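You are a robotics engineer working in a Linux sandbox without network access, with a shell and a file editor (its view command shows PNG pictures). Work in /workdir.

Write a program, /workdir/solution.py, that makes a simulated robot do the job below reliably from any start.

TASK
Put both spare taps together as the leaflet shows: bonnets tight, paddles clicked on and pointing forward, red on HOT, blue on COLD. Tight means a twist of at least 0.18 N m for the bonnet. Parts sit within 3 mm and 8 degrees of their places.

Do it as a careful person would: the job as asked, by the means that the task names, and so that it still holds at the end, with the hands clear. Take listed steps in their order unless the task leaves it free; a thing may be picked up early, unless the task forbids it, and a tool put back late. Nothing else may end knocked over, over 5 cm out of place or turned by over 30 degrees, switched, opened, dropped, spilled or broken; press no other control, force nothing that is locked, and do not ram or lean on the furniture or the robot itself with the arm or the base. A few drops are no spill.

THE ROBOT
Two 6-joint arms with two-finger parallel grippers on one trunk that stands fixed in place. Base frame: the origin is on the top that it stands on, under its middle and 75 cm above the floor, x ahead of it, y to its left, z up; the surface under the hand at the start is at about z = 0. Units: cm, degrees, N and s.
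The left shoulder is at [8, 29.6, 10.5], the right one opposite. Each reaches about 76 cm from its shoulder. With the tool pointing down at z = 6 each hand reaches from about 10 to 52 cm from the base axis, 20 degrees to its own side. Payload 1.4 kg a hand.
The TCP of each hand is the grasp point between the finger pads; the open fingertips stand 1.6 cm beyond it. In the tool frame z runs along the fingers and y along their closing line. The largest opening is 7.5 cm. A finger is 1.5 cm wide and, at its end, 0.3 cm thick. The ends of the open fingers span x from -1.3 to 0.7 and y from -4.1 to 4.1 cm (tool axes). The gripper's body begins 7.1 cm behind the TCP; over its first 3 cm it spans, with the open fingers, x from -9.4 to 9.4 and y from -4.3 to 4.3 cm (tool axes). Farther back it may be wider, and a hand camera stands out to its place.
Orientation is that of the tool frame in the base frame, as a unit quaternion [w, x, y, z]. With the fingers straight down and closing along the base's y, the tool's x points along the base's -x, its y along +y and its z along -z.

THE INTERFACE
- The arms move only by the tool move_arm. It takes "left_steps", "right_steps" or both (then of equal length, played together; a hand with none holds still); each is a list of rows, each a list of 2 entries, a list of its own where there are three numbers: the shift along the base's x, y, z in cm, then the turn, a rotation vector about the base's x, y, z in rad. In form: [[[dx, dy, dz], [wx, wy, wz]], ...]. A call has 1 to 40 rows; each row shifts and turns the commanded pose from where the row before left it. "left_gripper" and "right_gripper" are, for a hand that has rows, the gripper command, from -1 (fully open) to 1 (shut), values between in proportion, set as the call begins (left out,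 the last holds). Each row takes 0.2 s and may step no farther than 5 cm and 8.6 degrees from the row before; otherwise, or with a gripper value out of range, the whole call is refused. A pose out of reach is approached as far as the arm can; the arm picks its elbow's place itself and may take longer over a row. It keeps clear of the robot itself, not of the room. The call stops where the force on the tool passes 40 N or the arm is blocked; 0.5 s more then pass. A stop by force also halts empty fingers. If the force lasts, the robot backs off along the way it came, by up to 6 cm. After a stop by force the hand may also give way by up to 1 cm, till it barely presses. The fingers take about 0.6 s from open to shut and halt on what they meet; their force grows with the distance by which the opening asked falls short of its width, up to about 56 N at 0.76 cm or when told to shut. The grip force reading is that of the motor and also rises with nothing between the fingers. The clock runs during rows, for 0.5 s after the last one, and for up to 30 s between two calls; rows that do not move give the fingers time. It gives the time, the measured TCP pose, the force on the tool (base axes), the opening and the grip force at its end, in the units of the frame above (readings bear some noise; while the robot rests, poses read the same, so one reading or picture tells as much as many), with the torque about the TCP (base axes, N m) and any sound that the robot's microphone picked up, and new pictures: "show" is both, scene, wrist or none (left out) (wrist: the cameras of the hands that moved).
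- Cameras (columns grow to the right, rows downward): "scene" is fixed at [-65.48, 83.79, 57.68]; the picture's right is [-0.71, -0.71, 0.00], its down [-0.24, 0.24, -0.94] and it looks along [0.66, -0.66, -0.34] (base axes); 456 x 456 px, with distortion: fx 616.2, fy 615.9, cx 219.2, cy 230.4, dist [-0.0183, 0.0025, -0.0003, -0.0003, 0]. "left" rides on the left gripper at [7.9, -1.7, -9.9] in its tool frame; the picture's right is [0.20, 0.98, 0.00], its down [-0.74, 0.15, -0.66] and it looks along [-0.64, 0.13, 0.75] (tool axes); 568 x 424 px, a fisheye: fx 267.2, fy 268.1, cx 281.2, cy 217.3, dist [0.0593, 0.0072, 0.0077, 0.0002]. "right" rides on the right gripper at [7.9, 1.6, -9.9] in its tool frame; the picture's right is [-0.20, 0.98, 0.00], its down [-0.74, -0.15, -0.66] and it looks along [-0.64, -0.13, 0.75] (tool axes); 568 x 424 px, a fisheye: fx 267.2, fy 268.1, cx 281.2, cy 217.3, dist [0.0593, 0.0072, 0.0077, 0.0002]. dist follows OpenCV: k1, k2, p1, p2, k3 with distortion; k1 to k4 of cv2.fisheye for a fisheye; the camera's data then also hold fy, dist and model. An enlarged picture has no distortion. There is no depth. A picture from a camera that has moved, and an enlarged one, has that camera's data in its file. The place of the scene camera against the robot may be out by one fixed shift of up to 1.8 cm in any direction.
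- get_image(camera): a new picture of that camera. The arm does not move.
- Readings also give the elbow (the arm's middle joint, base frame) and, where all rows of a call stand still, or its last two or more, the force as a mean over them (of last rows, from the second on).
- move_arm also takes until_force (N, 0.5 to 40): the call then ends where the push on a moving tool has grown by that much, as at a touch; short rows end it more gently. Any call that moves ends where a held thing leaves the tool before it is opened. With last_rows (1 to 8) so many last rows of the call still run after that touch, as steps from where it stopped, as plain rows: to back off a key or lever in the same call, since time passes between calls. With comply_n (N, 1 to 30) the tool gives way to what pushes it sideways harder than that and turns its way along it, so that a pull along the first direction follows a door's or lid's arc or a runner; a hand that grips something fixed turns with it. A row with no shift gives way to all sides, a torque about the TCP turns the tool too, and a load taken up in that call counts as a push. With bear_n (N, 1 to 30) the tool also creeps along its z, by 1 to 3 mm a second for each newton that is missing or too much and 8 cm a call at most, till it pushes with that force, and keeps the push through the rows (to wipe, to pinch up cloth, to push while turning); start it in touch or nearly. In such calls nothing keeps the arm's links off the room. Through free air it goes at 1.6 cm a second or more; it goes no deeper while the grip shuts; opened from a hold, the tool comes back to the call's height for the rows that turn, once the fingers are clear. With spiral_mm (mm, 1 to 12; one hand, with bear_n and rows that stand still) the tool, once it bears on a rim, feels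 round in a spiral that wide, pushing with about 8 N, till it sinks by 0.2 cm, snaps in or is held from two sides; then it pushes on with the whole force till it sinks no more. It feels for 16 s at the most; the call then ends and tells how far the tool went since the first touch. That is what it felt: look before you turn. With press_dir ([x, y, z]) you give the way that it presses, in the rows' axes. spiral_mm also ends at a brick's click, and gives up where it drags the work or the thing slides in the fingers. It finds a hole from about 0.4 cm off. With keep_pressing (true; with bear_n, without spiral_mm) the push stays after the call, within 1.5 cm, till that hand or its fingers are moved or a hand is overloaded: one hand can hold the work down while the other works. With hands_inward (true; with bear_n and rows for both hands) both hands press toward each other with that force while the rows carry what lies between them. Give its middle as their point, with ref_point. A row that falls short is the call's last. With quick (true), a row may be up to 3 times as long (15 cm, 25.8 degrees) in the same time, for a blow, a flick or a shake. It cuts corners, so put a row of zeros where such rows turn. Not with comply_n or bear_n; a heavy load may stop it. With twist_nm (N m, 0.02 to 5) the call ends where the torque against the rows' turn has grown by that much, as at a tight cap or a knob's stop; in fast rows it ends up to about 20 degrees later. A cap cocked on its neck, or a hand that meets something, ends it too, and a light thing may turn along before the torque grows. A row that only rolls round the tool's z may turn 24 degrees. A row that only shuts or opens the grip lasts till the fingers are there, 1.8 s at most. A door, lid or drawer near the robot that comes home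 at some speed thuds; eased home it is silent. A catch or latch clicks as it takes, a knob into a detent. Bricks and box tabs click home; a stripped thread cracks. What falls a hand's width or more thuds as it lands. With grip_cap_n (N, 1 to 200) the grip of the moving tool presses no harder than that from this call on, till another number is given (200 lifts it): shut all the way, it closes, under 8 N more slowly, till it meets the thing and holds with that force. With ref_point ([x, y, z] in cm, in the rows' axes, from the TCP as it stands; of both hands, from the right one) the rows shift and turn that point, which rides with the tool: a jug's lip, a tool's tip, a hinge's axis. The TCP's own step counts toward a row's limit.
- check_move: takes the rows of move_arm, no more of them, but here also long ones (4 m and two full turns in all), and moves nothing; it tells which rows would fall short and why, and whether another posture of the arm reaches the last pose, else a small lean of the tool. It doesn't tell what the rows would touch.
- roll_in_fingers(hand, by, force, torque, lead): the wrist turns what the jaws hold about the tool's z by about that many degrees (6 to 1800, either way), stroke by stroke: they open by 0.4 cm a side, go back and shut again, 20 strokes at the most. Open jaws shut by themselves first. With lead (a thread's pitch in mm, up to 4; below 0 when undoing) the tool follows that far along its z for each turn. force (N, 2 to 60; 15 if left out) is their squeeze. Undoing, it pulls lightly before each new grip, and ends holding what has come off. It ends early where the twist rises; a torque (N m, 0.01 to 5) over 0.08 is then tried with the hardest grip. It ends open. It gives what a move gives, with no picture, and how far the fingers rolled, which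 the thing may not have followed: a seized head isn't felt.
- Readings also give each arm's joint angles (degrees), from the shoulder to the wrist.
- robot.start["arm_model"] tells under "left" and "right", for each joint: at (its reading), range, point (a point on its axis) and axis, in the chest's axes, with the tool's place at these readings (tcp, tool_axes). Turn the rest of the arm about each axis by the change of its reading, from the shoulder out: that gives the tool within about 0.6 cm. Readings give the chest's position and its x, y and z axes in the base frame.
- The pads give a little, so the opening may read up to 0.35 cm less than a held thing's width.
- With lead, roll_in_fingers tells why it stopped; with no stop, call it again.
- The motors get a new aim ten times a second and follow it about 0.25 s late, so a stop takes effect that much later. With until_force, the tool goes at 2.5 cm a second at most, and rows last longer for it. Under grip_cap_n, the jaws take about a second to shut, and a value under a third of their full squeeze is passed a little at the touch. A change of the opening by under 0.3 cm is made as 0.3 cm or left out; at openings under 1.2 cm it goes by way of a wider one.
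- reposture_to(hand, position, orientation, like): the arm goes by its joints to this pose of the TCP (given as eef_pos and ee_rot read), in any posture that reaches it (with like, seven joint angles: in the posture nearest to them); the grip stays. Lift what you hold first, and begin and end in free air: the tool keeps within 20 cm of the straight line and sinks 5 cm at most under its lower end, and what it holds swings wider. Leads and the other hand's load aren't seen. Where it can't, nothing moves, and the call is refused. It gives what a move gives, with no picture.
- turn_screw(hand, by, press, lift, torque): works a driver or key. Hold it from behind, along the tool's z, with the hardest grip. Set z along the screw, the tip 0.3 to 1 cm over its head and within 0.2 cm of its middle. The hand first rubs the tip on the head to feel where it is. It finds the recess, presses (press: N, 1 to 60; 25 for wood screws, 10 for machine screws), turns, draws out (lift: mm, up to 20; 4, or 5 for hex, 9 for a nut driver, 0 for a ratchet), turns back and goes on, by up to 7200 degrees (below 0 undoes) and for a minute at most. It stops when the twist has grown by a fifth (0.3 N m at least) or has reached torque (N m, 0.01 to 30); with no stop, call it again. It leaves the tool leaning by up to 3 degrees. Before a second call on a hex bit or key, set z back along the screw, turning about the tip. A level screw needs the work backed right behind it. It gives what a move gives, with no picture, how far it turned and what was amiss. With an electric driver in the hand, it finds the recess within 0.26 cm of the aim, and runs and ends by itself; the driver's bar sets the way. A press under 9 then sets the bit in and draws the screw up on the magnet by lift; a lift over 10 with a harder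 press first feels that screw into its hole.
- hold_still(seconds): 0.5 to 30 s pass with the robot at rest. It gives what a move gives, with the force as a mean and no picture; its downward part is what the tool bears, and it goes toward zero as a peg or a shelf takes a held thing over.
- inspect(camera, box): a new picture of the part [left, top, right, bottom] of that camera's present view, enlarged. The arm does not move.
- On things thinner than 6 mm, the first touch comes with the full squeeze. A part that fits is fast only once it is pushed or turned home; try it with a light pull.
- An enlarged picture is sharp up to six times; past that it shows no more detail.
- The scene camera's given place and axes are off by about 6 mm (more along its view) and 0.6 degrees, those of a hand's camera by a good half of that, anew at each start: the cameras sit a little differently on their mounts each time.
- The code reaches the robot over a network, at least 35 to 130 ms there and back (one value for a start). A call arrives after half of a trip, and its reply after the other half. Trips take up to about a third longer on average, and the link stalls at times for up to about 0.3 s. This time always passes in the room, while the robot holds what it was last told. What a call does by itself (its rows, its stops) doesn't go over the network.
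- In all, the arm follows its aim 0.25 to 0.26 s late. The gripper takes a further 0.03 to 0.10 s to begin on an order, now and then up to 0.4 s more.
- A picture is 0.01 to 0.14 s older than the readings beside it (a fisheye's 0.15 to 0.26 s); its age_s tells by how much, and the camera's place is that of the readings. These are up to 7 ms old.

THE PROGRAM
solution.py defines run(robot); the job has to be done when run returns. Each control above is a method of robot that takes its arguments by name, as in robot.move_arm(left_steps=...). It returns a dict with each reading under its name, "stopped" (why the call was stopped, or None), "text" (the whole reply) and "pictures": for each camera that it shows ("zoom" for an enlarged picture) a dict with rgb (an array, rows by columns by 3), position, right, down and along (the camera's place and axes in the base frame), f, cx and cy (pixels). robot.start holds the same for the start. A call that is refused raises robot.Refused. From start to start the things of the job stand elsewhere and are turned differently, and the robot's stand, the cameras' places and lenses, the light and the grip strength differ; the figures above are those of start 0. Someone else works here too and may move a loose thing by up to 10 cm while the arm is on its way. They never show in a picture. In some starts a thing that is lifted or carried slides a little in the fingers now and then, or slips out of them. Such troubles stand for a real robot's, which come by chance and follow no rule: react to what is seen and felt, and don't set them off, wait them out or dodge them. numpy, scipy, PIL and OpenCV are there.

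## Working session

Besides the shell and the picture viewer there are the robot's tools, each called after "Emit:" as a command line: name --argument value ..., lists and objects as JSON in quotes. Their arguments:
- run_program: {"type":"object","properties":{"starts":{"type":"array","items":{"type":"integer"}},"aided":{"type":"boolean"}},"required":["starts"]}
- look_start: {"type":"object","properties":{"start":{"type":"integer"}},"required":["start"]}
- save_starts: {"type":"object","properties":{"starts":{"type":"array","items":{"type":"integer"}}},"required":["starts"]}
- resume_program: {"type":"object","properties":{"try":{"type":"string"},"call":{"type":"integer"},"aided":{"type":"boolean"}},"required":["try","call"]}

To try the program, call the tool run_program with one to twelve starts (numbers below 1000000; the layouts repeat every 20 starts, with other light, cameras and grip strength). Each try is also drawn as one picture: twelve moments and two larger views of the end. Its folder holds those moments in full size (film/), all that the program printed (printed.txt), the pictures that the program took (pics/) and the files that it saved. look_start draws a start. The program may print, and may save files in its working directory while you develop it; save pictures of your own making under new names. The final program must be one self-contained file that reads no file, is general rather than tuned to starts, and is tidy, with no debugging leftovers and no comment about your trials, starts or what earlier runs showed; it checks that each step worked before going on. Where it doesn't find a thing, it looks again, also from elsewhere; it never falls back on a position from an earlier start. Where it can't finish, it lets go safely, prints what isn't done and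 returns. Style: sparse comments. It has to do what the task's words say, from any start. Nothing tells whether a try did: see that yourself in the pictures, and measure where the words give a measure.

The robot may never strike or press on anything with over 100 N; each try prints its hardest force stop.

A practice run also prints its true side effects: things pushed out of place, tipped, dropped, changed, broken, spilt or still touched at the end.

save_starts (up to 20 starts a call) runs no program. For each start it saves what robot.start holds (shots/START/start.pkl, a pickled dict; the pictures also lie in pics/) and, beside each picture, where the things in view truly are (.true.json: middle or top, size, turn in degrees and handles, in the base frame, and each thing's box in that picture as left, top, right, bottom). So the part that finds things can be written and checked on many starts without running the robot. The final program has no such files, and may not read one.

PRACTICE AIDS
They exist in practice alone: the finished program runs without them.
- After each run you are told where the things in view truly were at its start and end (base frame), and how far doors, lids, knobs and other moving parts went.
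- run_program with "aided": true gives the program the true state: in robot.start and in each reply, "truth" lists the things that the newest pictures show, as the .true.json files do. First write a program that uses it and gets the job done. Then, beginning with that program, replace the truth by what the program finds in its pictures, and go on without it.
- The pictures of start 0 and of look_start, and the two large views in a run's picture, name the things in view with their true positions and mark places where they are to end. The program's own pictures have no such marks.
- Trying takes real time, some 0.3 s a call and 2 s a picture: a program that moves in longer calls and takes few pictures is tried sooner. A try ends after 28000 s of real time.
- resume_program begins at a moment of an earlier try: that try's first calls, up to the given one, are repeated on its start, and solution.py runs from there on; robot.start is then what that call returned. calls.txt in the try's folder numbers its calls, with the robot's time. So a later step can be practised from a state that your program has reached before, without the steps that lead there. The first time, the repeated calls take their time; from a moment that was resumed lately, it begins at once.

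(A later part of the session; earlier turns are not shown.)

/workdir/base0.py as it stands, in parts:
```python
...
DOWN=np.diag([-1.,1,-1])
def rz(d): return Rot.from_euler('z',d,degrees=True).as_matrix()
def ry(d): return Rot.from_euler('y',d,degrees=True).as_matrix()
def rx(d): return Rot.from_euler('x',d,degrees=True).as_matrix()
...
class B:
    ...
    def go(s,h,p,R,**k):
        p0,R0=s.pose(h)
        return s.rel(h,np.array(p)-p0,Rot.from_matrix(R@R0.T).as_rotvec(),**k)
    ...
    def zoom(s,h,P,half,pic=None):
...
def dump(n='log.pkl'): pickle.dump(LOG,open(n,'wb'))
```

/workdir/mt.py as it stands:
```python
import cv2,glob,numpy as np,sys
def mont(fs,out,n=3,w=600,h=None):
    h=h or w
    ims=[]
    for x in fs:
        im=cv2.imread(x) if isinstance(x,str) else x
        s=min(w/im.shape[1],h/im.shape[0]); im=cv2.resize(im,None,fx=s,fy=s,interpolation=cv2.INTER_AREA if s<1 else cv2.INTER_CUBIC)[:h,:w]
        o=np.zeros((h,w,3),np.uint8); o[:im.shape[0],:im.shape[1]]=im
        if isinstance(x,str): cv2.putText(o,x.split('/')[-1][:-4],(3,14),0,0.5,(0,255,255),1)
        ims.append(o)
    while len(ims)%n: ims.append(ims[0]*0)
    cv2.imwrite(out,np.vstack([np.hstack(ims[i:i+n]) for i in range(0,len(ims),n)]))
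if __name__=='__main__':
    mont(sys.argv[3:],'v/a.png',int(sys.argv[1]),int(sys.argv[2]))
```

View /workdir/v/a.png

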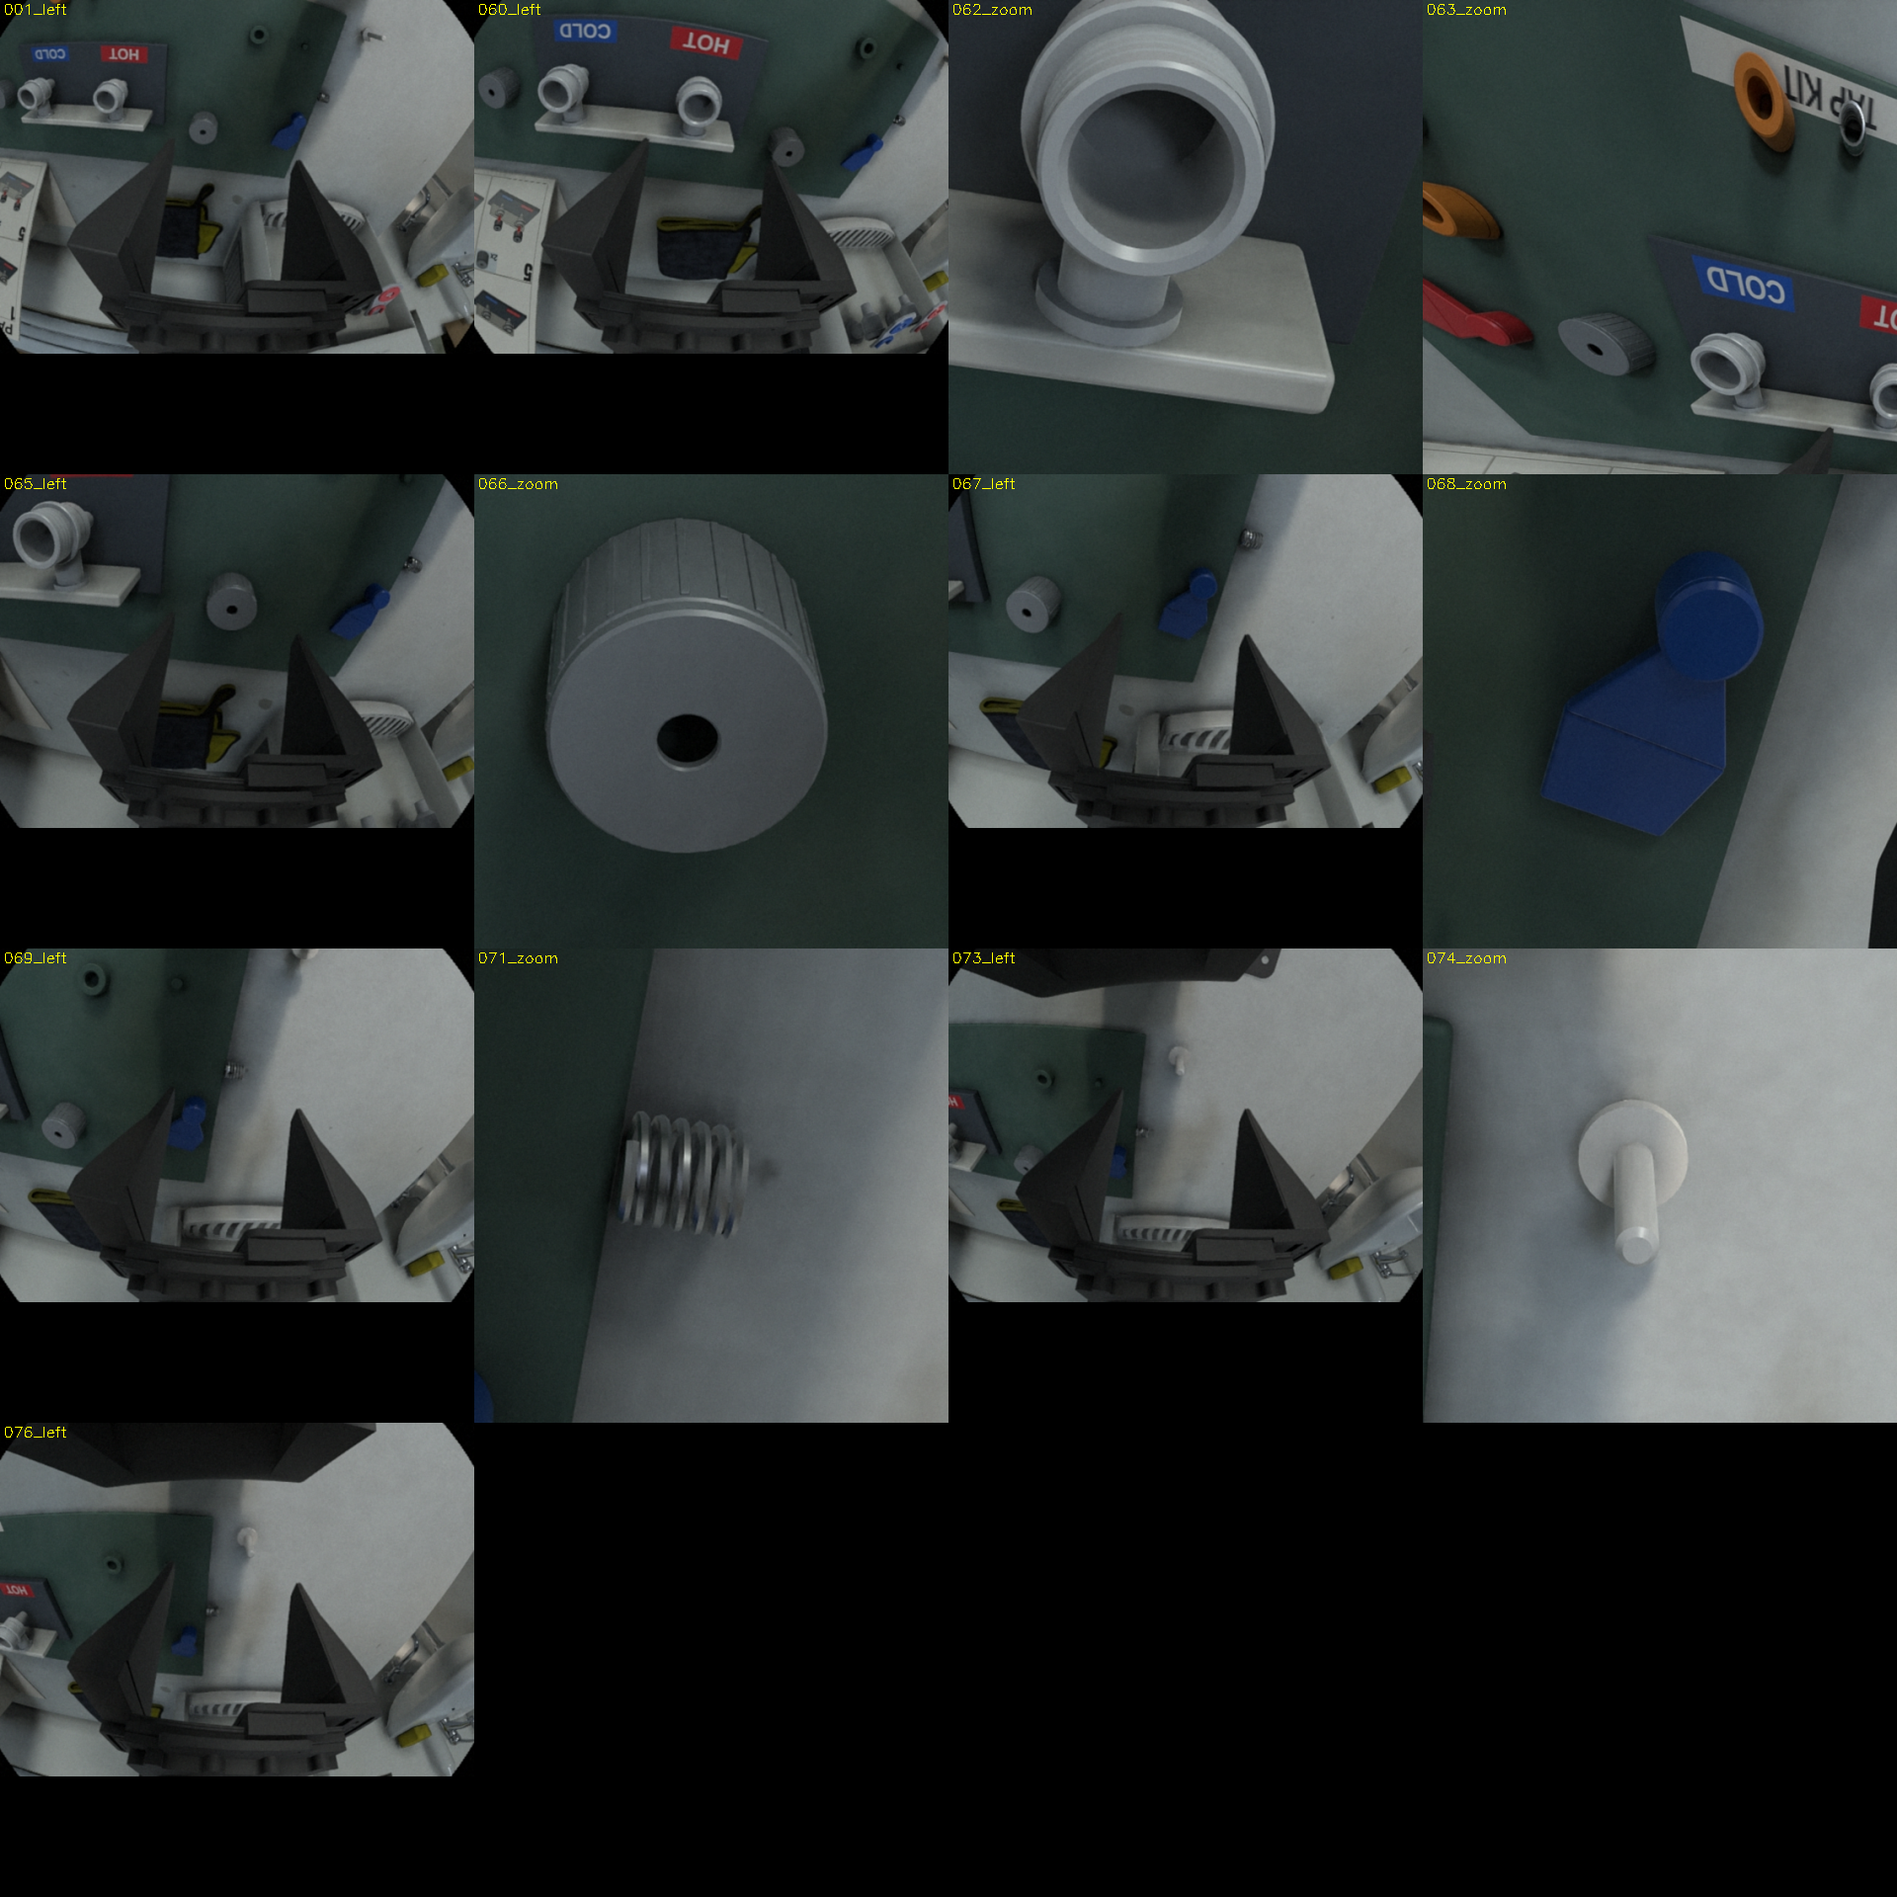

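```bash
cd /workdir; cat > kin.py <<'E'
class Kin:
    IDX=[0,1,3,4,5,6]
    def __init__(s,start,h):
        m=start['arm_model'][h]; c=np.array(start['chest position'],float); c=np.array([0,0,10.5])
        s.at=np.radians(np.array(m['at'])[s.IDX]); s.rng=np.radians(np.array(m['range'])[s.IDX])
        s.pt=np.array(m['point'])[s.IDX]+c; s.ax=np.array(m['axis'])[s.IDX]; s.ax/=np.linalg.norm(s.ax,axis=1)[:,None]
        s.p0=np.array(m['tcp'])+c; s.R0=Rot.from_matrix(np.array(m['tool_axes']).T).as_matrix()
    def fk(s,q):
        R=np.eye(3);t=np.zeros(3);A=[];P=[]
        for a,p,d in zip(s.ax,s.pt,q-s.at):
            A.append(R@a);P.append(R@p+t)
            K=np.array([[0,-a[2],a[1]],[a[2],0,-a[0]],[-a[1],a[0],0]])
            Q=np.eye(3)+np.sin(d)*K+(1-np.cos(d))*K@K
            t=t+R@(p-Q@p);R=R@Q
        p=R@s.p0+t;A=np.array(A);P=np.array(P)
        return p,R@s.R0,np.vstack([np.cross(A,p-P).T,A.T]),P
    def ik(s,p,R,q=None,margin=2):
        q=s.at.copy() if q is None else q.copy()
        lo,hi=s.rng[:,0]+np.radians(margin),s.rng[:,1]-np.radians(margin)
        for i in range(60):
            pp,RR,J,_=s.fk(q)
            e=np.r_[p-pp,Rot.from_matrix(R@RR.T).as_rotvec()]
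            if np.abs(e[:3]).max()<.02 and np.abs(e[3:]).max()<.002: return q
            d=np.linalg.solve(J.T@(W6[:,None]*J)+.5*np.eye(6),J.T@(W6*e))
            q=np.clip(q+d*min(1,.3/np.abs(d).max()),lo,hi)
        return None
W6=np.array([1,1,1,400,400,400.])
E
cat base0.py kin.py > solution.py; cat >> solution.py <<'E'
def run(robot):
    b=B(robot); rng=np.random.default_rng(int(robot.start['pictures']['scene']['f']))
    hy=[t for t in robot.start['truth'] if t['name']=='tap holder'][0]['centre'][1]
    for h,sg in (('left',1),('right',-1)):
        K=Kin(robot.start,h); n=0
        b.go(h,[27,sg*27,14],DOWN)
        for k in range(3000):
            if n>=24: break
            p=np.array([rng.uniform(18,36),hy+sg*rng.uniform(-8,22),rng.uniform(11.5,16)])
            R=rz(rng.uniform(-80,80))@ry(rng.uniform(-20,6) if n%2 else 0)@rx(rng.uniform(-15,15) if n%2 else 0)@DOWN
            q=K.ik(p,R,margin=4)
            if q is None or np.hypot(p[0]-6,p[1]-sg*30)<20 or abs(p[1]+sg*30)<22: continue
            cam=p+R@[7.9,-sg*1.65,-9.9]; al=R@[-.64,sg*.13,.75]; dn=R@[-.74,sg*.15,-.66]; rt=np.cross(dn,al)
            ok=True
            for P in ([24,hy-7,1.5],[24,hy+7,1.5],[29,hy-5,7],[29,hy+5,7]):
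                v=np.array(P)-cam; v=np.array([v@rt,v@dn,v@al]); rr=np.hypot(*v[:2]); u=267*np.arctan2(rr,v[2])*v[:2]/rr
                if abs(u[0])>240 or not -195<u[1]<-10: ok=False
            if not ok: continue
            n+=1
            b.go(h,p,R,still=2,show='wrist'); 
            if b.last['stopped'] or 'short' in b.last['text']: print(b.last['text'][:900])
            if n%4==0:
                try: b.zoom(h,[29,hy+sg*5,5.5],48)
                except robot.Refused as e: pass
        print(h,n)
        b.go(h,[27,sg*32,14],DOWN)
    dump()
E
```

```text
(no output)
```

Emit:
run_program --starts '[0,1]' --aided true

```text
start 0: the program ran to its end; ended at 113 s after 64 calls; force stops 0; side effects: none; picture: runs/005_start0/film.png
truly, at the start (base frame, cm): seal cup middle [18.1, -0.6, 1.5], turned 68.0 degrees; valve stem middle [17.2, 34.0, 2.2], turned -167.0 degrees; spring middle [26.6, 31.7, 0.6], turned -180.0 degrees; seal cup middle [24.5, -17.3, 1.5], turned 142.0 degrees; valve stem middle [16.6, -15.8, 2.7], turned -138.0 degrees; spring middle [17.8, 3.2, 1.2], turned 103.0 degrees; bonnet middle [33.1, 17.1, 1.8], turned 162.0 degrees; red paddle middle [30.0, -22.1, 1.3], turned -12.0 degrees; bonnet middle [30.0, -13.0, 1.8], turned -90.0 degrees; blue paddle middle [32.2, 28.6, 1.3], turned 77.0 degrees; leaflet middle [53.0, -31.2, 13.3], turned -90.0 degrees; blue cold water paddle middle [45.0, 34.8, 20.0], turned to -0.0 degrees (shut 0.0, open 20.0); tap holder middle [28.5, 2.0, 3.8], turned -90.0 degrees; tap kit board middle [28.5, 2.0, 0.7], turned -90.0 degrees; drip tray grille middle [48.2, 40.2, 2.8], turned -92.0 degrees; red hot water paddle middle [45.4, 45.1, 20.0], turned to -0.0 degrees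 (shut 0.0, open 20.0)
truly, at the end (base frame, cm): seal cup middle [18.1, -0.6, 1.5], turned 68.0 degrees; valve stem middle [17.2, 34.0, 2.2], turned -167.0 degrees; spring middle [26.6, 31.7, 0.6], turned -180.0 degrees; seal cup middle [24.5, -17.3, 1.5], turned 142.0 degrees; valve stem middle [16.6, -15.8, 2.7], turned -138.0 degrees; spring middle [17.8, 3.2, 1.2], turned 103.0 degrees; bonnet middle [33.1, 17.1, 1.8], turned 162.0 degrees; red paddle middle [30.0, -22.1, 1.3], turned -12.0 degrees; bonnet middle [30.0, -13.0, 1.8], turned -90.0 degrees; blue paddle middle [32.2, 28.6, 1.3], turned 77.0 degrees; blue cold water paddle middle [45.0, 34.8, 20.0], turned to -0.0 degrees (shut 0.0, open 20.0); drip tray grille middle [48.2, 40.2, 2.8], turned -92.0 degrees; leaflet middle [53.0, -31.2, 13.3], turned -90.0 degrees; drip tray middle [48.2, 40.2, 1.9], turned -92.0 degrees; dispenser plug middle [37.0, -62.5, 18.0], turned 180.0 degrees; tap holder middle [28.5, 2.0, 3.8], turned -90.0 degrees
truly, parts that move: blue cold water paddle turns from 0 (shut) to 20 (open) degrees: -0 at the start, -0 to -0 on the way, -0 at the end; red hot water paddle turns from 0 (shut) to 20 (open) degrees: -0 at the start, -0 to -0 on the way, -0 at the end
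left 24
right 24

start 1: the program ran to its end; ended at 124 s after 64 calls; force stops 0; side effects: none; picture: runs/005_start1/film.png
truly, at the start (base frame, cm): seal cup middle [17.9, 10.1, 1.5], turned 33.0 degrees; valve stem middle [15.5, 22.0, 2.2], turned -56.0 degrees; spring middle [25.2, 22.7, 1.2], turned -24.0 degrees; seal cup middle [17.1, -15.4, 1.5], turned 72.0 degrees; valve stem middle [20.3, -9.2, 2.7], turned 86.0 degrees; spring middle [18.7, 5.1, 1.2], turned 0.0 degrees; bonnet middle [30.0, 17.0, 1.8], turned -90.0 degrees; red paddle middle [26.2, -24.1, 1.3], turned 62.0 degrees; bonnet middle [32.9, -14.3, 1.8], turned 103.0 degrees; blue paddle middle [29.6, 31.8, 1.1], turned -109.0 degrees; blue cold water paddle middle [45.0, 34.8, 20.0], turned to -0.0 degrees (shut 0.0, open 20.0); leaflet middle [59.9, -22.1, 13.3], turned -95.0 degrees; tap holder middle [28.5, 2.0, 3.8], turned -90.0 degrees; tap kit board middle [28.5, 2.0, 0.7], turned -90.0 degrees; drip tray grille middle [48.2, 40.2, 2.8], turned -92.0 degrees; red hot water paddle middle [45.4, 45.1, 20.0], turned to -0.0 degrees (shut 0.0, open 20.0)
truly, at the end (base frame, cm): seal cup middle [17.9, 10.1, 1.5], turned 33.0 degrees; valve stem middle [15.5, 22.0, 2.2], turned -56.0 degrees; spring middle [25.2, 22.7, 1.2], turned -24.0 degrees; seal cup middle [17.1, -15.4, 1.5], turned 72.0 degrees; valve stem middle [20.3, -9.2, 2.7], turned 86.0 degrees; spring middle [18.7, 5.1, 1.2], turned 0.0 degrees; bonnet middle [30.0, 17.0, 1.8], turned -90.0 degrees; red paddle middle [26.2, -24.1, 1.3], turned 62.0 degrees; bonnet middle [32.9, -14.3, 1.8], turned 103.0 degrees; blue paddle middle [29.6, 31.8, 1.1], turned -109.0 degrees; blue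 cold water paddle middle [45.0, 34.8, 20.0], turned to -0.0 degrees (shut 0.0, open 20.0); drip tray grille middle [48.2, 40.2, 2.8], turned -92.0 degrees; drip tray middle [48.2, 40.2, 1.9], turned -92.0 degrees; dispenser plug middle [37.0, -62.5, 18.0], turned 180.0 degrees; tap holder middle [28.5, 2.0, 3.8], turned -90.0 degrees; tap kit board middle [28.5, 2.0, 0.7], turned -90.0 degrees
truly, parts that move: blue cold water paddle turns from 0 (shut) to 20 (open) degrees: -0 at the start, -0 to -0 on the way, -0 at the end; red hot water paddle turns from 0 (shut) to 20 (open) degrees: -0 at the start, -0 to -0 on the way, -0 at the end
left 24
right 24
```

```bash
cd /workdir; ls runs; ls -la runs/*/log.pkl; python3 mt.py 4 400 $(ls runs/005*/pics/*zoom.png)
```

```text
002_start1
003_start15
004_start0
005_start0
005_start1
-rw-r--r-- 1 agent agent 48678535 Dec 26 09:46 runs/005_start0/log.pkl
-rw-r--r-- 1 agent agent 48678884 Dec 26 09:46 runs/005_start1/log.pkl
```

```bash
cd /workdir; df -h . | tail -1; ls -la --time-style=full-iso runs/005_start*/solution.py runs/005_start*/log.pkl; python3 mt.py 3 560 $(ls runs/005_start0/pics/*zoom.png | head -6)
```

```text
/dev/vda        252G  1.6G   80G   2% /
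-rw-r--r-- 1 agent agent 48678535 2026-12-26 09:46:20.232253253 +0000 runs/005_start0/log.pkl
-rw-r--r-- 1 agent agent     5028 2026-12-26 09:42:41.384824308 +0000 runs/005_start0/solution.py
-rw-r--r-- 1 agent agent 48678884 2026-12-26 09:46:34.380252618 +0000 runs/005_start1/log.pkl
-rw-r--r-- 1 agent agent     5028 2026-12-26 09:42:41.270470205 +0000 runs/005_start1/solution.py
```

View /workdir/v/a.png

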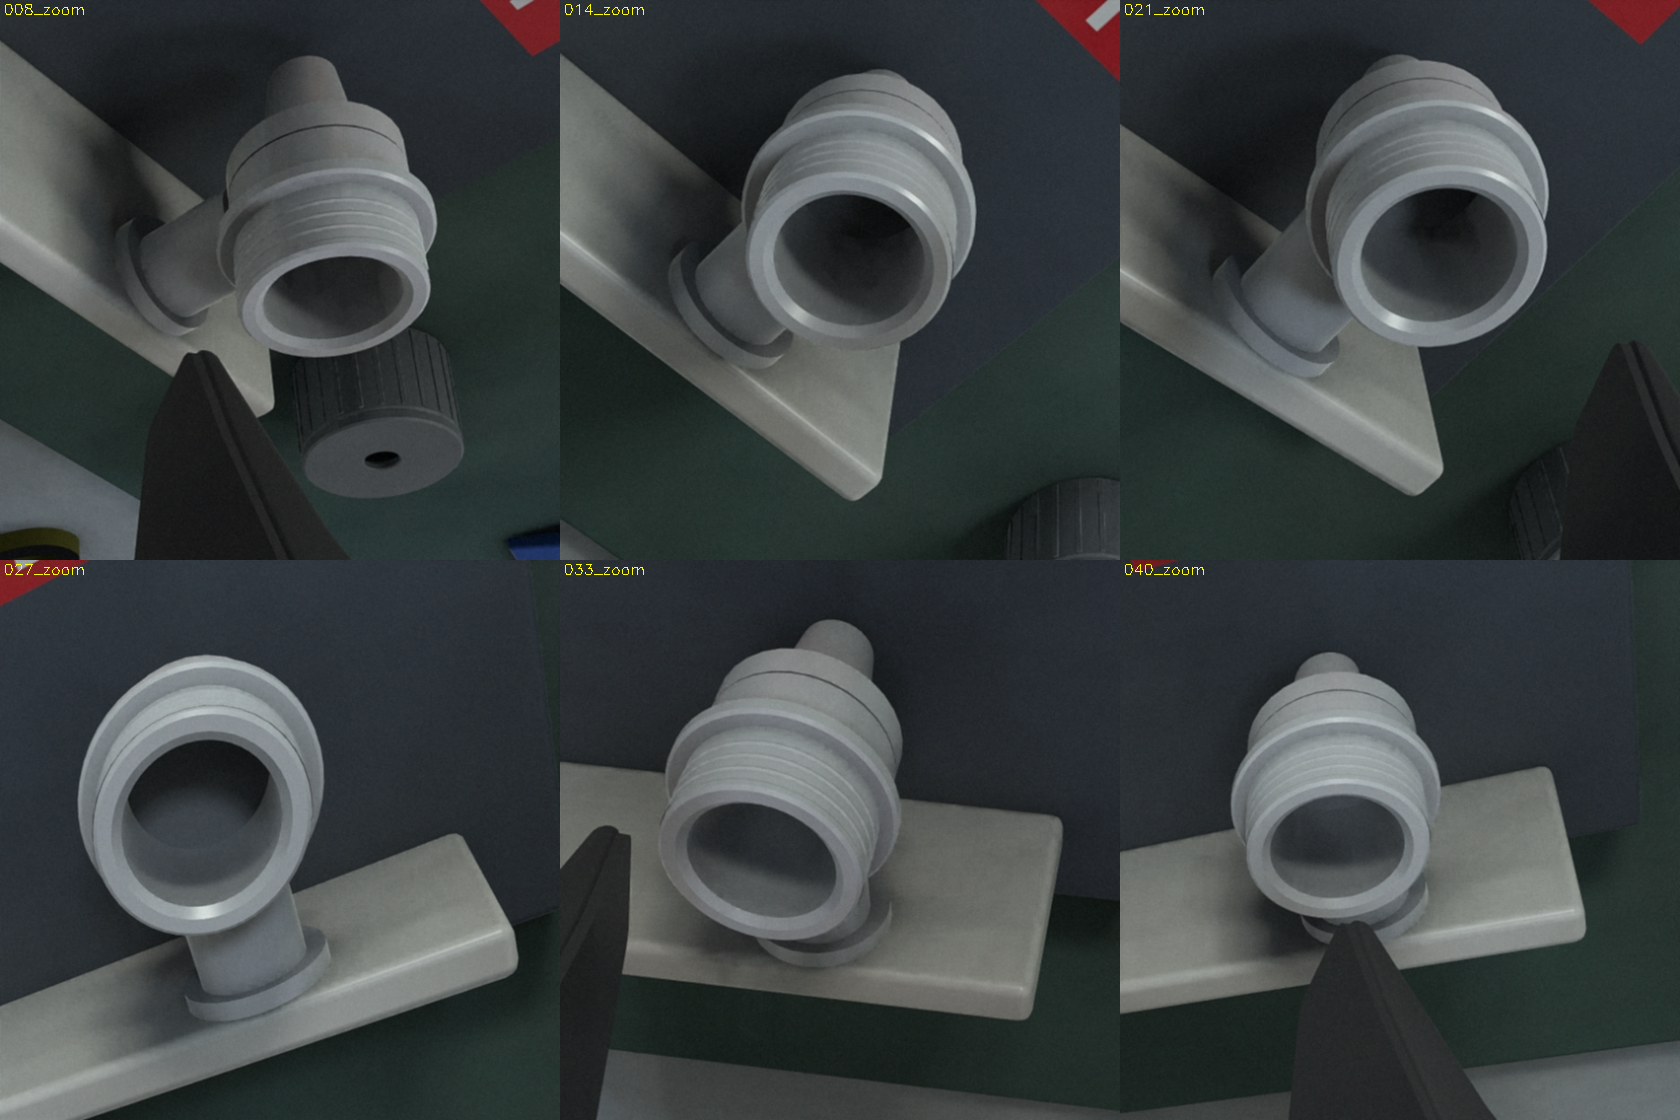

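```bash
cd /workdir; cat > tools.py <<'E'
import numpy as np, cv2, pickle, json
from scipy.spatial.transform import Rotation as Rot
from scipy.optimize import least_squares
np.set_printoptions(precision=3,suppress=True,linewidth=200)
def load(run): return pickle.load(open(f'/workdir/runs/{run}/log.pkl','rb'))
def jpic(path):
    p=json.load(open(path+'.json')); p['rgb']=cv2.imread(path+'.png')[...,::-1].copy(); return p
E
cat > cam.py <<'E'
def unit(v):
    return v / np.linalg.norm(v, axis=-1, keepdims=True)


def pose(R=None, p=(0, 0, 0)):
    T = np.eye(4)
    if R is not None:
        T[:3, :3] = R
    T[:3, 3] = p
    return T


def inv(T):
    return pose(T[:3, :3].T, -T[:3, :3].T @ T[:3, 3])


def apply(T, P):
    return np.asarray(P, float) @ T[:3, :3].T + T[:3, 3]


def turn(w):
    return cv2.Rodrigues(np.array(w, float))[0]


def rotvec(R):
    return Rot.from_matrix(R).as_rotvec()


class View:
    """A picture with its lens; T is the camera's pose in the world."""

    def __init__(self, pic):
        self.rgb = np.ascontiguousarray(pic["rgb"])
        self.h, self.w = self.rgb.shape[:2]
        self.f = np.array([pic["f"], pic.get("fy", pic["f"])])
        self.c = np.array([pic["cx"], pic["cy"]])
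        self.model = pic.get("model")
        self.k = np.array(pic.get("dist", [0] * 5), float)
        axes = np.array([pic["right"], pic["down"], pic["along"]]).T
        self.read = pose(Rot.from_matrix(axes).as_matrix(), pic["position"])
        self.T = self.read.copy()

    def bend(self, t):
        k, s = self.k, t * t
        if self.model == "fisheye":
            return 1 + s * (k[0] + s * (k[1] + s * (k[2] + s * k[3])))
        return 1 + s * (k[0] + s * k[1])

    def lens(self, V):
        r = np.hypot(V[..., 0], V[..., 1]) + 1e-9
        t = np.arctan2(r, V[..., 2]) if self.model == "fisheye" else r / np.maximum(V[..., 2], 1e-3)
        return V[..., :2] * (t * self.bend(t) / r)[..., None] * self.f + self.c

    def project(self, P):
        return self.lens(apply(inv(self.T), P))

    def ray(self, uv):
        m = (np.asarray(uv, float) - self.c) / self.f
        r = np.linalg.norm(m, axis=-1) + 1e-9
        t = r.copy()
        for _ in range(12):
            t = r / self.bend(t)
        if self.model != "fisheye":
            t = np.arctan(t)
        V = np.concatenate([m * (np.sin(t) / r)[..., None], np.cos(t)[..., None]], -1)
        return V @ self.T[:3, :3].T

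    def on_plane(self, uv, z):
        d, o = self.ray(uv), self.T[:3, 3]
        return o + d * ((z - o[2]) / np.minimum(d[..., 2], -1e-3))[..., None]
E
cat > t1.py <<'E'
from tools import *
exec(open('cam.py').read())
v=View(jpic('runs/003_start15/pics/006_zoom'))
s=456/640
pts=dict(base1=(1340,908),base2=(1432,1137),base3=(1917,957),hot1=(1466,1068),hot2=(1606,1019),hot3=(1620,1062),hot4=(1481,1111),c1=(1711,979),c2=(1849,930),c3=(1863,973),c4=(1725,1021))
for k,(x,y) in pts.items(): print(k,v.on_plane(np.array([(x-1280)*s,(y-640)*s]),1.3)-[28.5,-23,0])
for k,(x,y) in dict(h=(1513,938),c=(1762,848),b1=(1386,886),b2=(1803,735),b3=(1392,903)).items(): print(k,v.on_plane(np.array([(x-1280)*s,(y-640)*s]),7.0)-[28.5,-23,0])
L=load('005_start0'); r=[r for n,k,r in L if n=='move_arm' and r['pictures']]
cv2.imwrite('v/a.png',cv2.resize(r[2]['pictures']['left']['rgb'][:260,:,::-1],None,fx=3,fy=3,interpolation=cv2.INTER_CUBIC))
print(r[2].keys())
E
python3 t1.py
```

```text
base1 [ 5.602 11.236  1.3  ]
base2 [-4.296 11.295  1.3  ]
base3 [-4.371 -8.792  1.3  ]
hot1 [-2.214  9.08   1.3  ]
hot2 [-2.336  3.349  1.3  ]
hot3 [-4.131  3.507  1.3  ]
hot4 [-4.015  9.181  1.3  ]
c1 [-2.307 -1.036  1.3  ]
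c2 [-2.403 -6.789  1.3  ]
c3 [-4.212 -6.588  1.3  ]
c4 [-4.071 -0.875  1.3  ]
h [0.214 6.334 7.   ]
c [ 0.14 -3.68  7.  ]
b1 [3.844 9.981 7.   ]
b2 [ 3.781 -6.92   7.   ]
b3 [ 3.134 10.018  7.   ]
dict_keys(['stopped', 'text', 'time_s', 'left_eef_pos', 'left_ee_rot', 'left_contact_force', 'left_mean force', 'left_wrist_torque', 'left_opening', 'left_finger_force', 'left_joint angles', 'left_elbow', 'right_eef_pos', 'right_ee_rot', 'right_contact_force', 'right_mean force', 'right_wrist_torque', 'right_opening', 'right_finger_force', 'right_joint angles', 'right_elbow', "left joints allow a turn about the tool's z of", 'chest position', 'chest axes', 'truth', 'pictures'])
```

View /workdir/v/a.png

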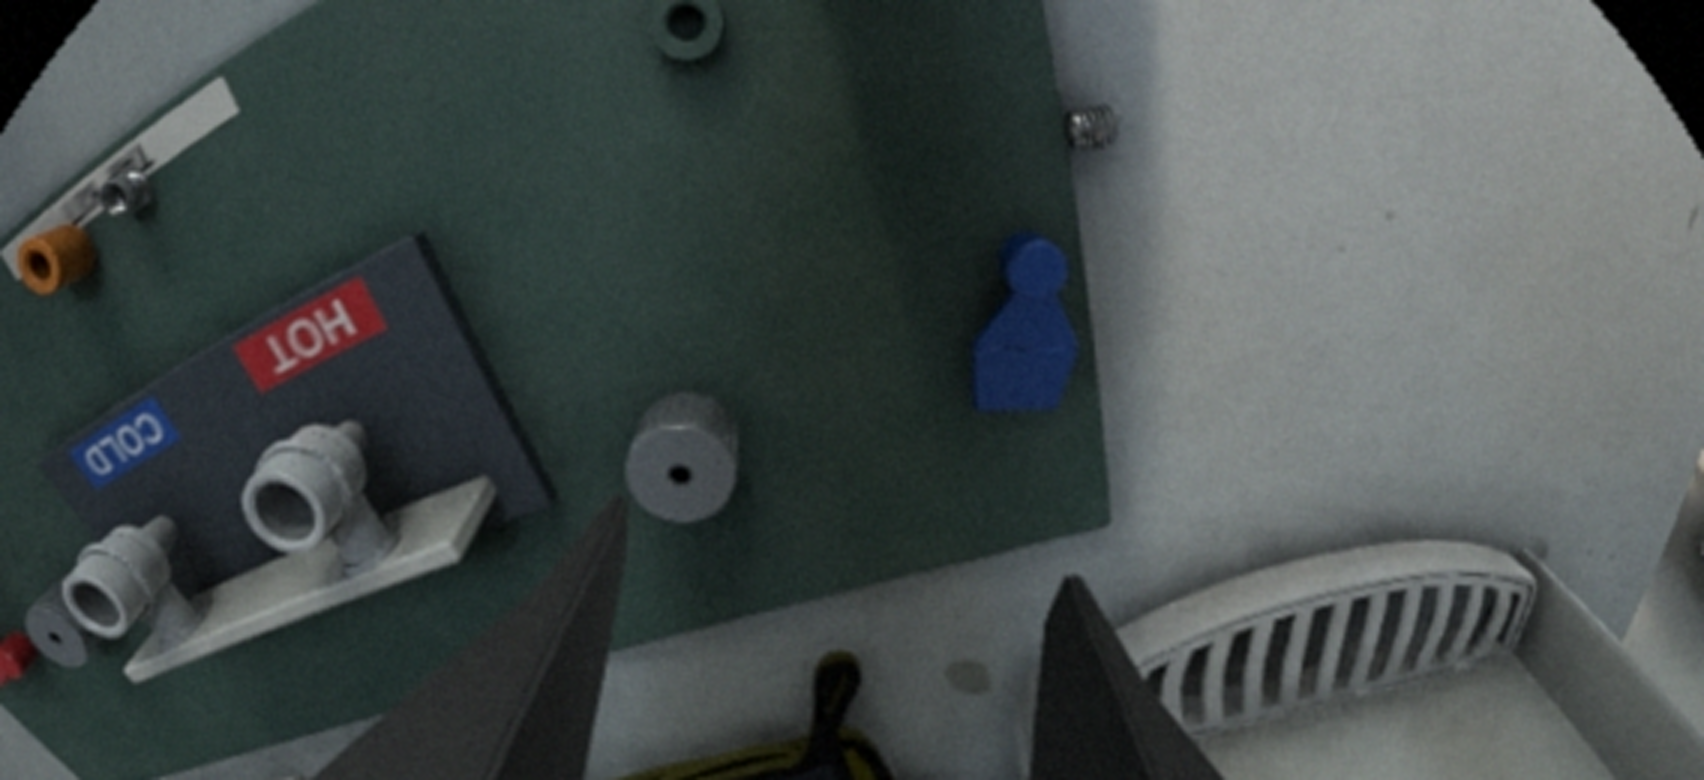

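```bash
cd /workdir; cat > geo1.py <<'E'
from tools import *
exec(open('cam.py').read())
def chans(v,sig):
    x=cv2.GaussianBlur(v.rgb.astype(np.float32),(0,0),sig)
    R,G,B=x[...,0],x[...,1],x[...,2]
    return np.dstack([(R+G+B)/3,R-(G+B)/2,B-(R+G)/2])
def line(a,b,n,ch,gid):
    a,b=np.array(a,float),np.array(b,float); t=(np.arange(n)+.5)/n*.9+.05
    return np.c_[a+t[:,None]*(b-a),np.tile(unit(b-a),(n,1)),np.full(n,ch),np.full(n,gid)]
def rect(x0,x1,y0,y1,z,nx,ny,ch,gid,sg=1):
    c=[(x0,y0,z),(x1,y0,z),(x1,y1,z),(x0,y1,z)]
    o=np.vstack([line(c[i],c[(i+1)%4],ny if i%2 else nx,ch,gid) for i in range(4)]); o[:,3:6]*=sg; return o
def circ(x,y,z,r,a,ch,gid,sg=1):
    return np.c_[x+r*np.cos(a),y+r*np.sin(a),z+0*a,-sg*np.sin(a),sg*np.cos(a),0*a,np.full(len(a),ch),np.full(len(a),gid)]
names='lx0 lx1 ly0 ly1 lz tx ty bz br oz orr px pz kx0 kx1 ky'.split()
G0=np.array([-4.7,-2.9,2.1,7.9,1.3,-0.5,5,6.95,1.0,7.0,1.38,3.2,6.8,-12,-10.3,6])
def model(g,cam):
    lx0,lx1,ly0,ly1,lz,tx,ty,bz,br,oz,orr,px,pz,kx0,kx1,ky=g
    m=[rect(lx0,lx1,ly0,ly1,lz,6,16,1,0),rect(lx0,lx1,-ly1,-ly0,lz,6,16,2,0)]
    for s in (1,-1):
        a0=np.arctan2(s*ty-cam[1],tx-cam[0])
        m.append(circ(tx,s*ty,bz,br,a0+np.pi+np.linspace(-1.9,1.9,24),0,1,-1))
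        m.append(circ(tx,s*ty,oz,orr,a0+np.linspace(-1.2,1.2,14),0,2))
    m.append(line((px,-8,pz),(px,8,pz),30,0,3))
    m.append(rect(-12.5,12.5,-29,29,.5,30,60,0,4,-1))
    m.append(rect(kx0,kx1,-ky,ky,.5,4,20,0,5))
    return np.vstack(m)
def edges(v,img,M,reach,thr=3):
    uv=v.project(M[:,:3]); t=unit(v.project(M[:,:3]+.01*M[:,3:6])-uv); n=np.c_[t[:,1],-t[:,0]]
    s=np.arange(-reach-1,reach+1.01,.5)
    prof=0
    for k in (-1,0,1):
        xy=(uv[:,None]+s[None,:,None]*n[:,None]+k*t[:,None]).astype(np.float32)
        prof=prof+cv2.remap(img,xy[...,0],xy[...,1],cv2.INTER_CUBIC,borderMode=cv2.BORDER_REPLICATE)/3
    prof=prof[np.arange(len(M)),:,M[:,6].astype(int)]
    g=prof[:,2:]-prof[:,:-2]; s=s[1:-1]
    pk=(g[:,1:-1]>=g[:,2:])&(g[:,1:-1]>g[:,:-2])
    sc=g[:,1:-1]*pk*np.exp(-.5*(s[1:-1]/(reach*.8))**2); i=sc.argmax(1)+1; r=np.arange(len(M))
    a,b,c=g[r,i-1],g[r,i],g[r,i+1]
    d=s[i]+.25*(a-c)/np.minimum(a-2*b+c,-1e-6)
    ok=(sc.max(1)>0)&(b>thr)&(uv[:,0]>4)&(uv[:,1]>4)&(uv[:,0]<v.w-5)&(uv[:,1]<v.h-5)
    if v.model=='fisheye': ok&=(np.linalg.norm(uv-v.c,axis=1)<300)&((uv[:,1]<165))
    return uv+d[:,None]*n,n,ok
def nudge(T,x): return T@pose(turn(x[3:]),x[:3])
def fitpose(v,g,reaches,use=None):
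    img=chans(v,.7)
    for reach in reaches:
        M=model(g,v.T[:3,3]); e,n,ok=edges(v,img,M,reach)
        if use is not None: ok&=np.isin(M[:,7],use)
        T0=v.T.copy()
        def res(x):
            v.T=nudge(T0,x); return ((v.project(M[ok,:3])-e[ok])*n[ok]).sum(1)
        x=least_squares(res,np.zeros(6),loss='cauchy',f_scale=max(.25,reach/6),x_scale=[1,1,1,.05,.05,.05],max_nfev=15).x
        r=res(x)
    return M,e,n,ok,r
def coarse(v):
    sc=4; xs=np.arange(-20,20,1/sc); ys=np.arange(-22,22,1/sc)
    X,Y=np.meshgrid(xs,ys,indexing='ij'); uv=v.project(np.dstack([X,Y,X*0+1.3])).astype(np.float32)
    c=chans(v,1); top=cv2.remap(c,uv[...,0],uv[...,1],cv2.INTER_LINEAR)
    best=(-1,)
    for yaw in range(-8,9,2):
        a=np.arange(-7,7,1/sc);b=np.arange(-11,11,1/sc);A,Bb=np.meshgrid(a,b,indexing='ij'); cs,sn=np.cos(np.radians(yaw)),np.sin(np.radians(yaw))
        A,Bb=cs*A+sn*Bb,-sn*A+cs*Bb
        t=(np.abs(A+3.8)<.9)*(1.*(np.abs(Bb-5)<2.9)-1.*(np.abs(Bb+5)<2.9))
        m=cv2.matchTemplate(np.clip(top[...,1]-top[...,2],-50,50),t.astype(np.float32),cv2.TM_CCORR)
        i,j=np.unravel_index(m.argmax(),m.shape)
        if m.max()>best[0]: best=(m.max(),xs[i]+7,ys[j]+11,yaw)
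    v.T=inv(pose(turn([0,0,np.radians(best[3])]),[best[1],best[2],0]))@v.T
def draw(v,M,e,ok,k=3):
    im=cv2.resize(v.rgb[...,::-1],None,fx=k,fy=k,interpolation=cv2.INTER_CUBIC)
    for p,q,o in zip(v.project(M[:,:3]),e,ok):
        if np.abs(p).max()<1e4: cv2.circle(im,tuple(np.round((p+.5)*k-.5).astype(int)),1,(0,255,0) if o else (0,0,255),-1)
    return im
def views(run):
    out=[];L=load(run)
    hy=[t for t in L[0][2]['truth'] if t['name']=='tap holder'][0]['centre'][1]
    for n,k,r in L[1:]:
        if n=='move_arm' and r['pictures']:
            h=list(r['pictures'])[0]; v=View(r['pictures'][h]); v.T=pose(None,[-28.5,-hy,0])@v.T; v.hand=h; v.reply={a:b for a,b in r.items() if a!='pictures'}; v.hy=hy; v.run=run; out.append(v)
    return out,L[0][2]
if __name__=='__main__':
    V,_=views('005_start0'); ims=[]
    for v in V[:48:8]:
        T=v.T.copy(); coarse(v); M,e,n,ok,r=fitpose(v,G0,[8,6,4,3,2]); print(ok.sum(),np.median(np.abs(r)),np.degrees(rotvec(v.T[:3,:3]@T[:3,:3].T)),v.T[:3,3]-T[:3,3])
        ims.append(draw(v,M,e,ok,1.6)[:340])
    cv2.imwrite('v/a.png',np.vstack([np.hstack(ims[i:i+2]) for i in (0,2,4)]))
E
python3 geo1.py
```

```text
182 0.2686810329319045 [ 3.369 -2.597 -0.521] [-0.31  -0.124 -0.781]
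143 0.23487182044340563 [ 1.84  -2.209 -0.482] [ 0.189  0.249 -1.113]
128 0.30721222846900675 [ 3.292 -2.391 -0.382] [-0.319 -0.446 -0.408]
168 0.2924836556702356 [ 2.242 -2.011 -0.182] [-1.009  0.245  0.234]
170 0.2895011297720224 [ 1.551 -1.592 -0.575] [-1.017  0.385  0.068]
178 0.30385889384281617 [ 1.495 -1.934 -0.379] [-1.161  0.484  0.147]
```

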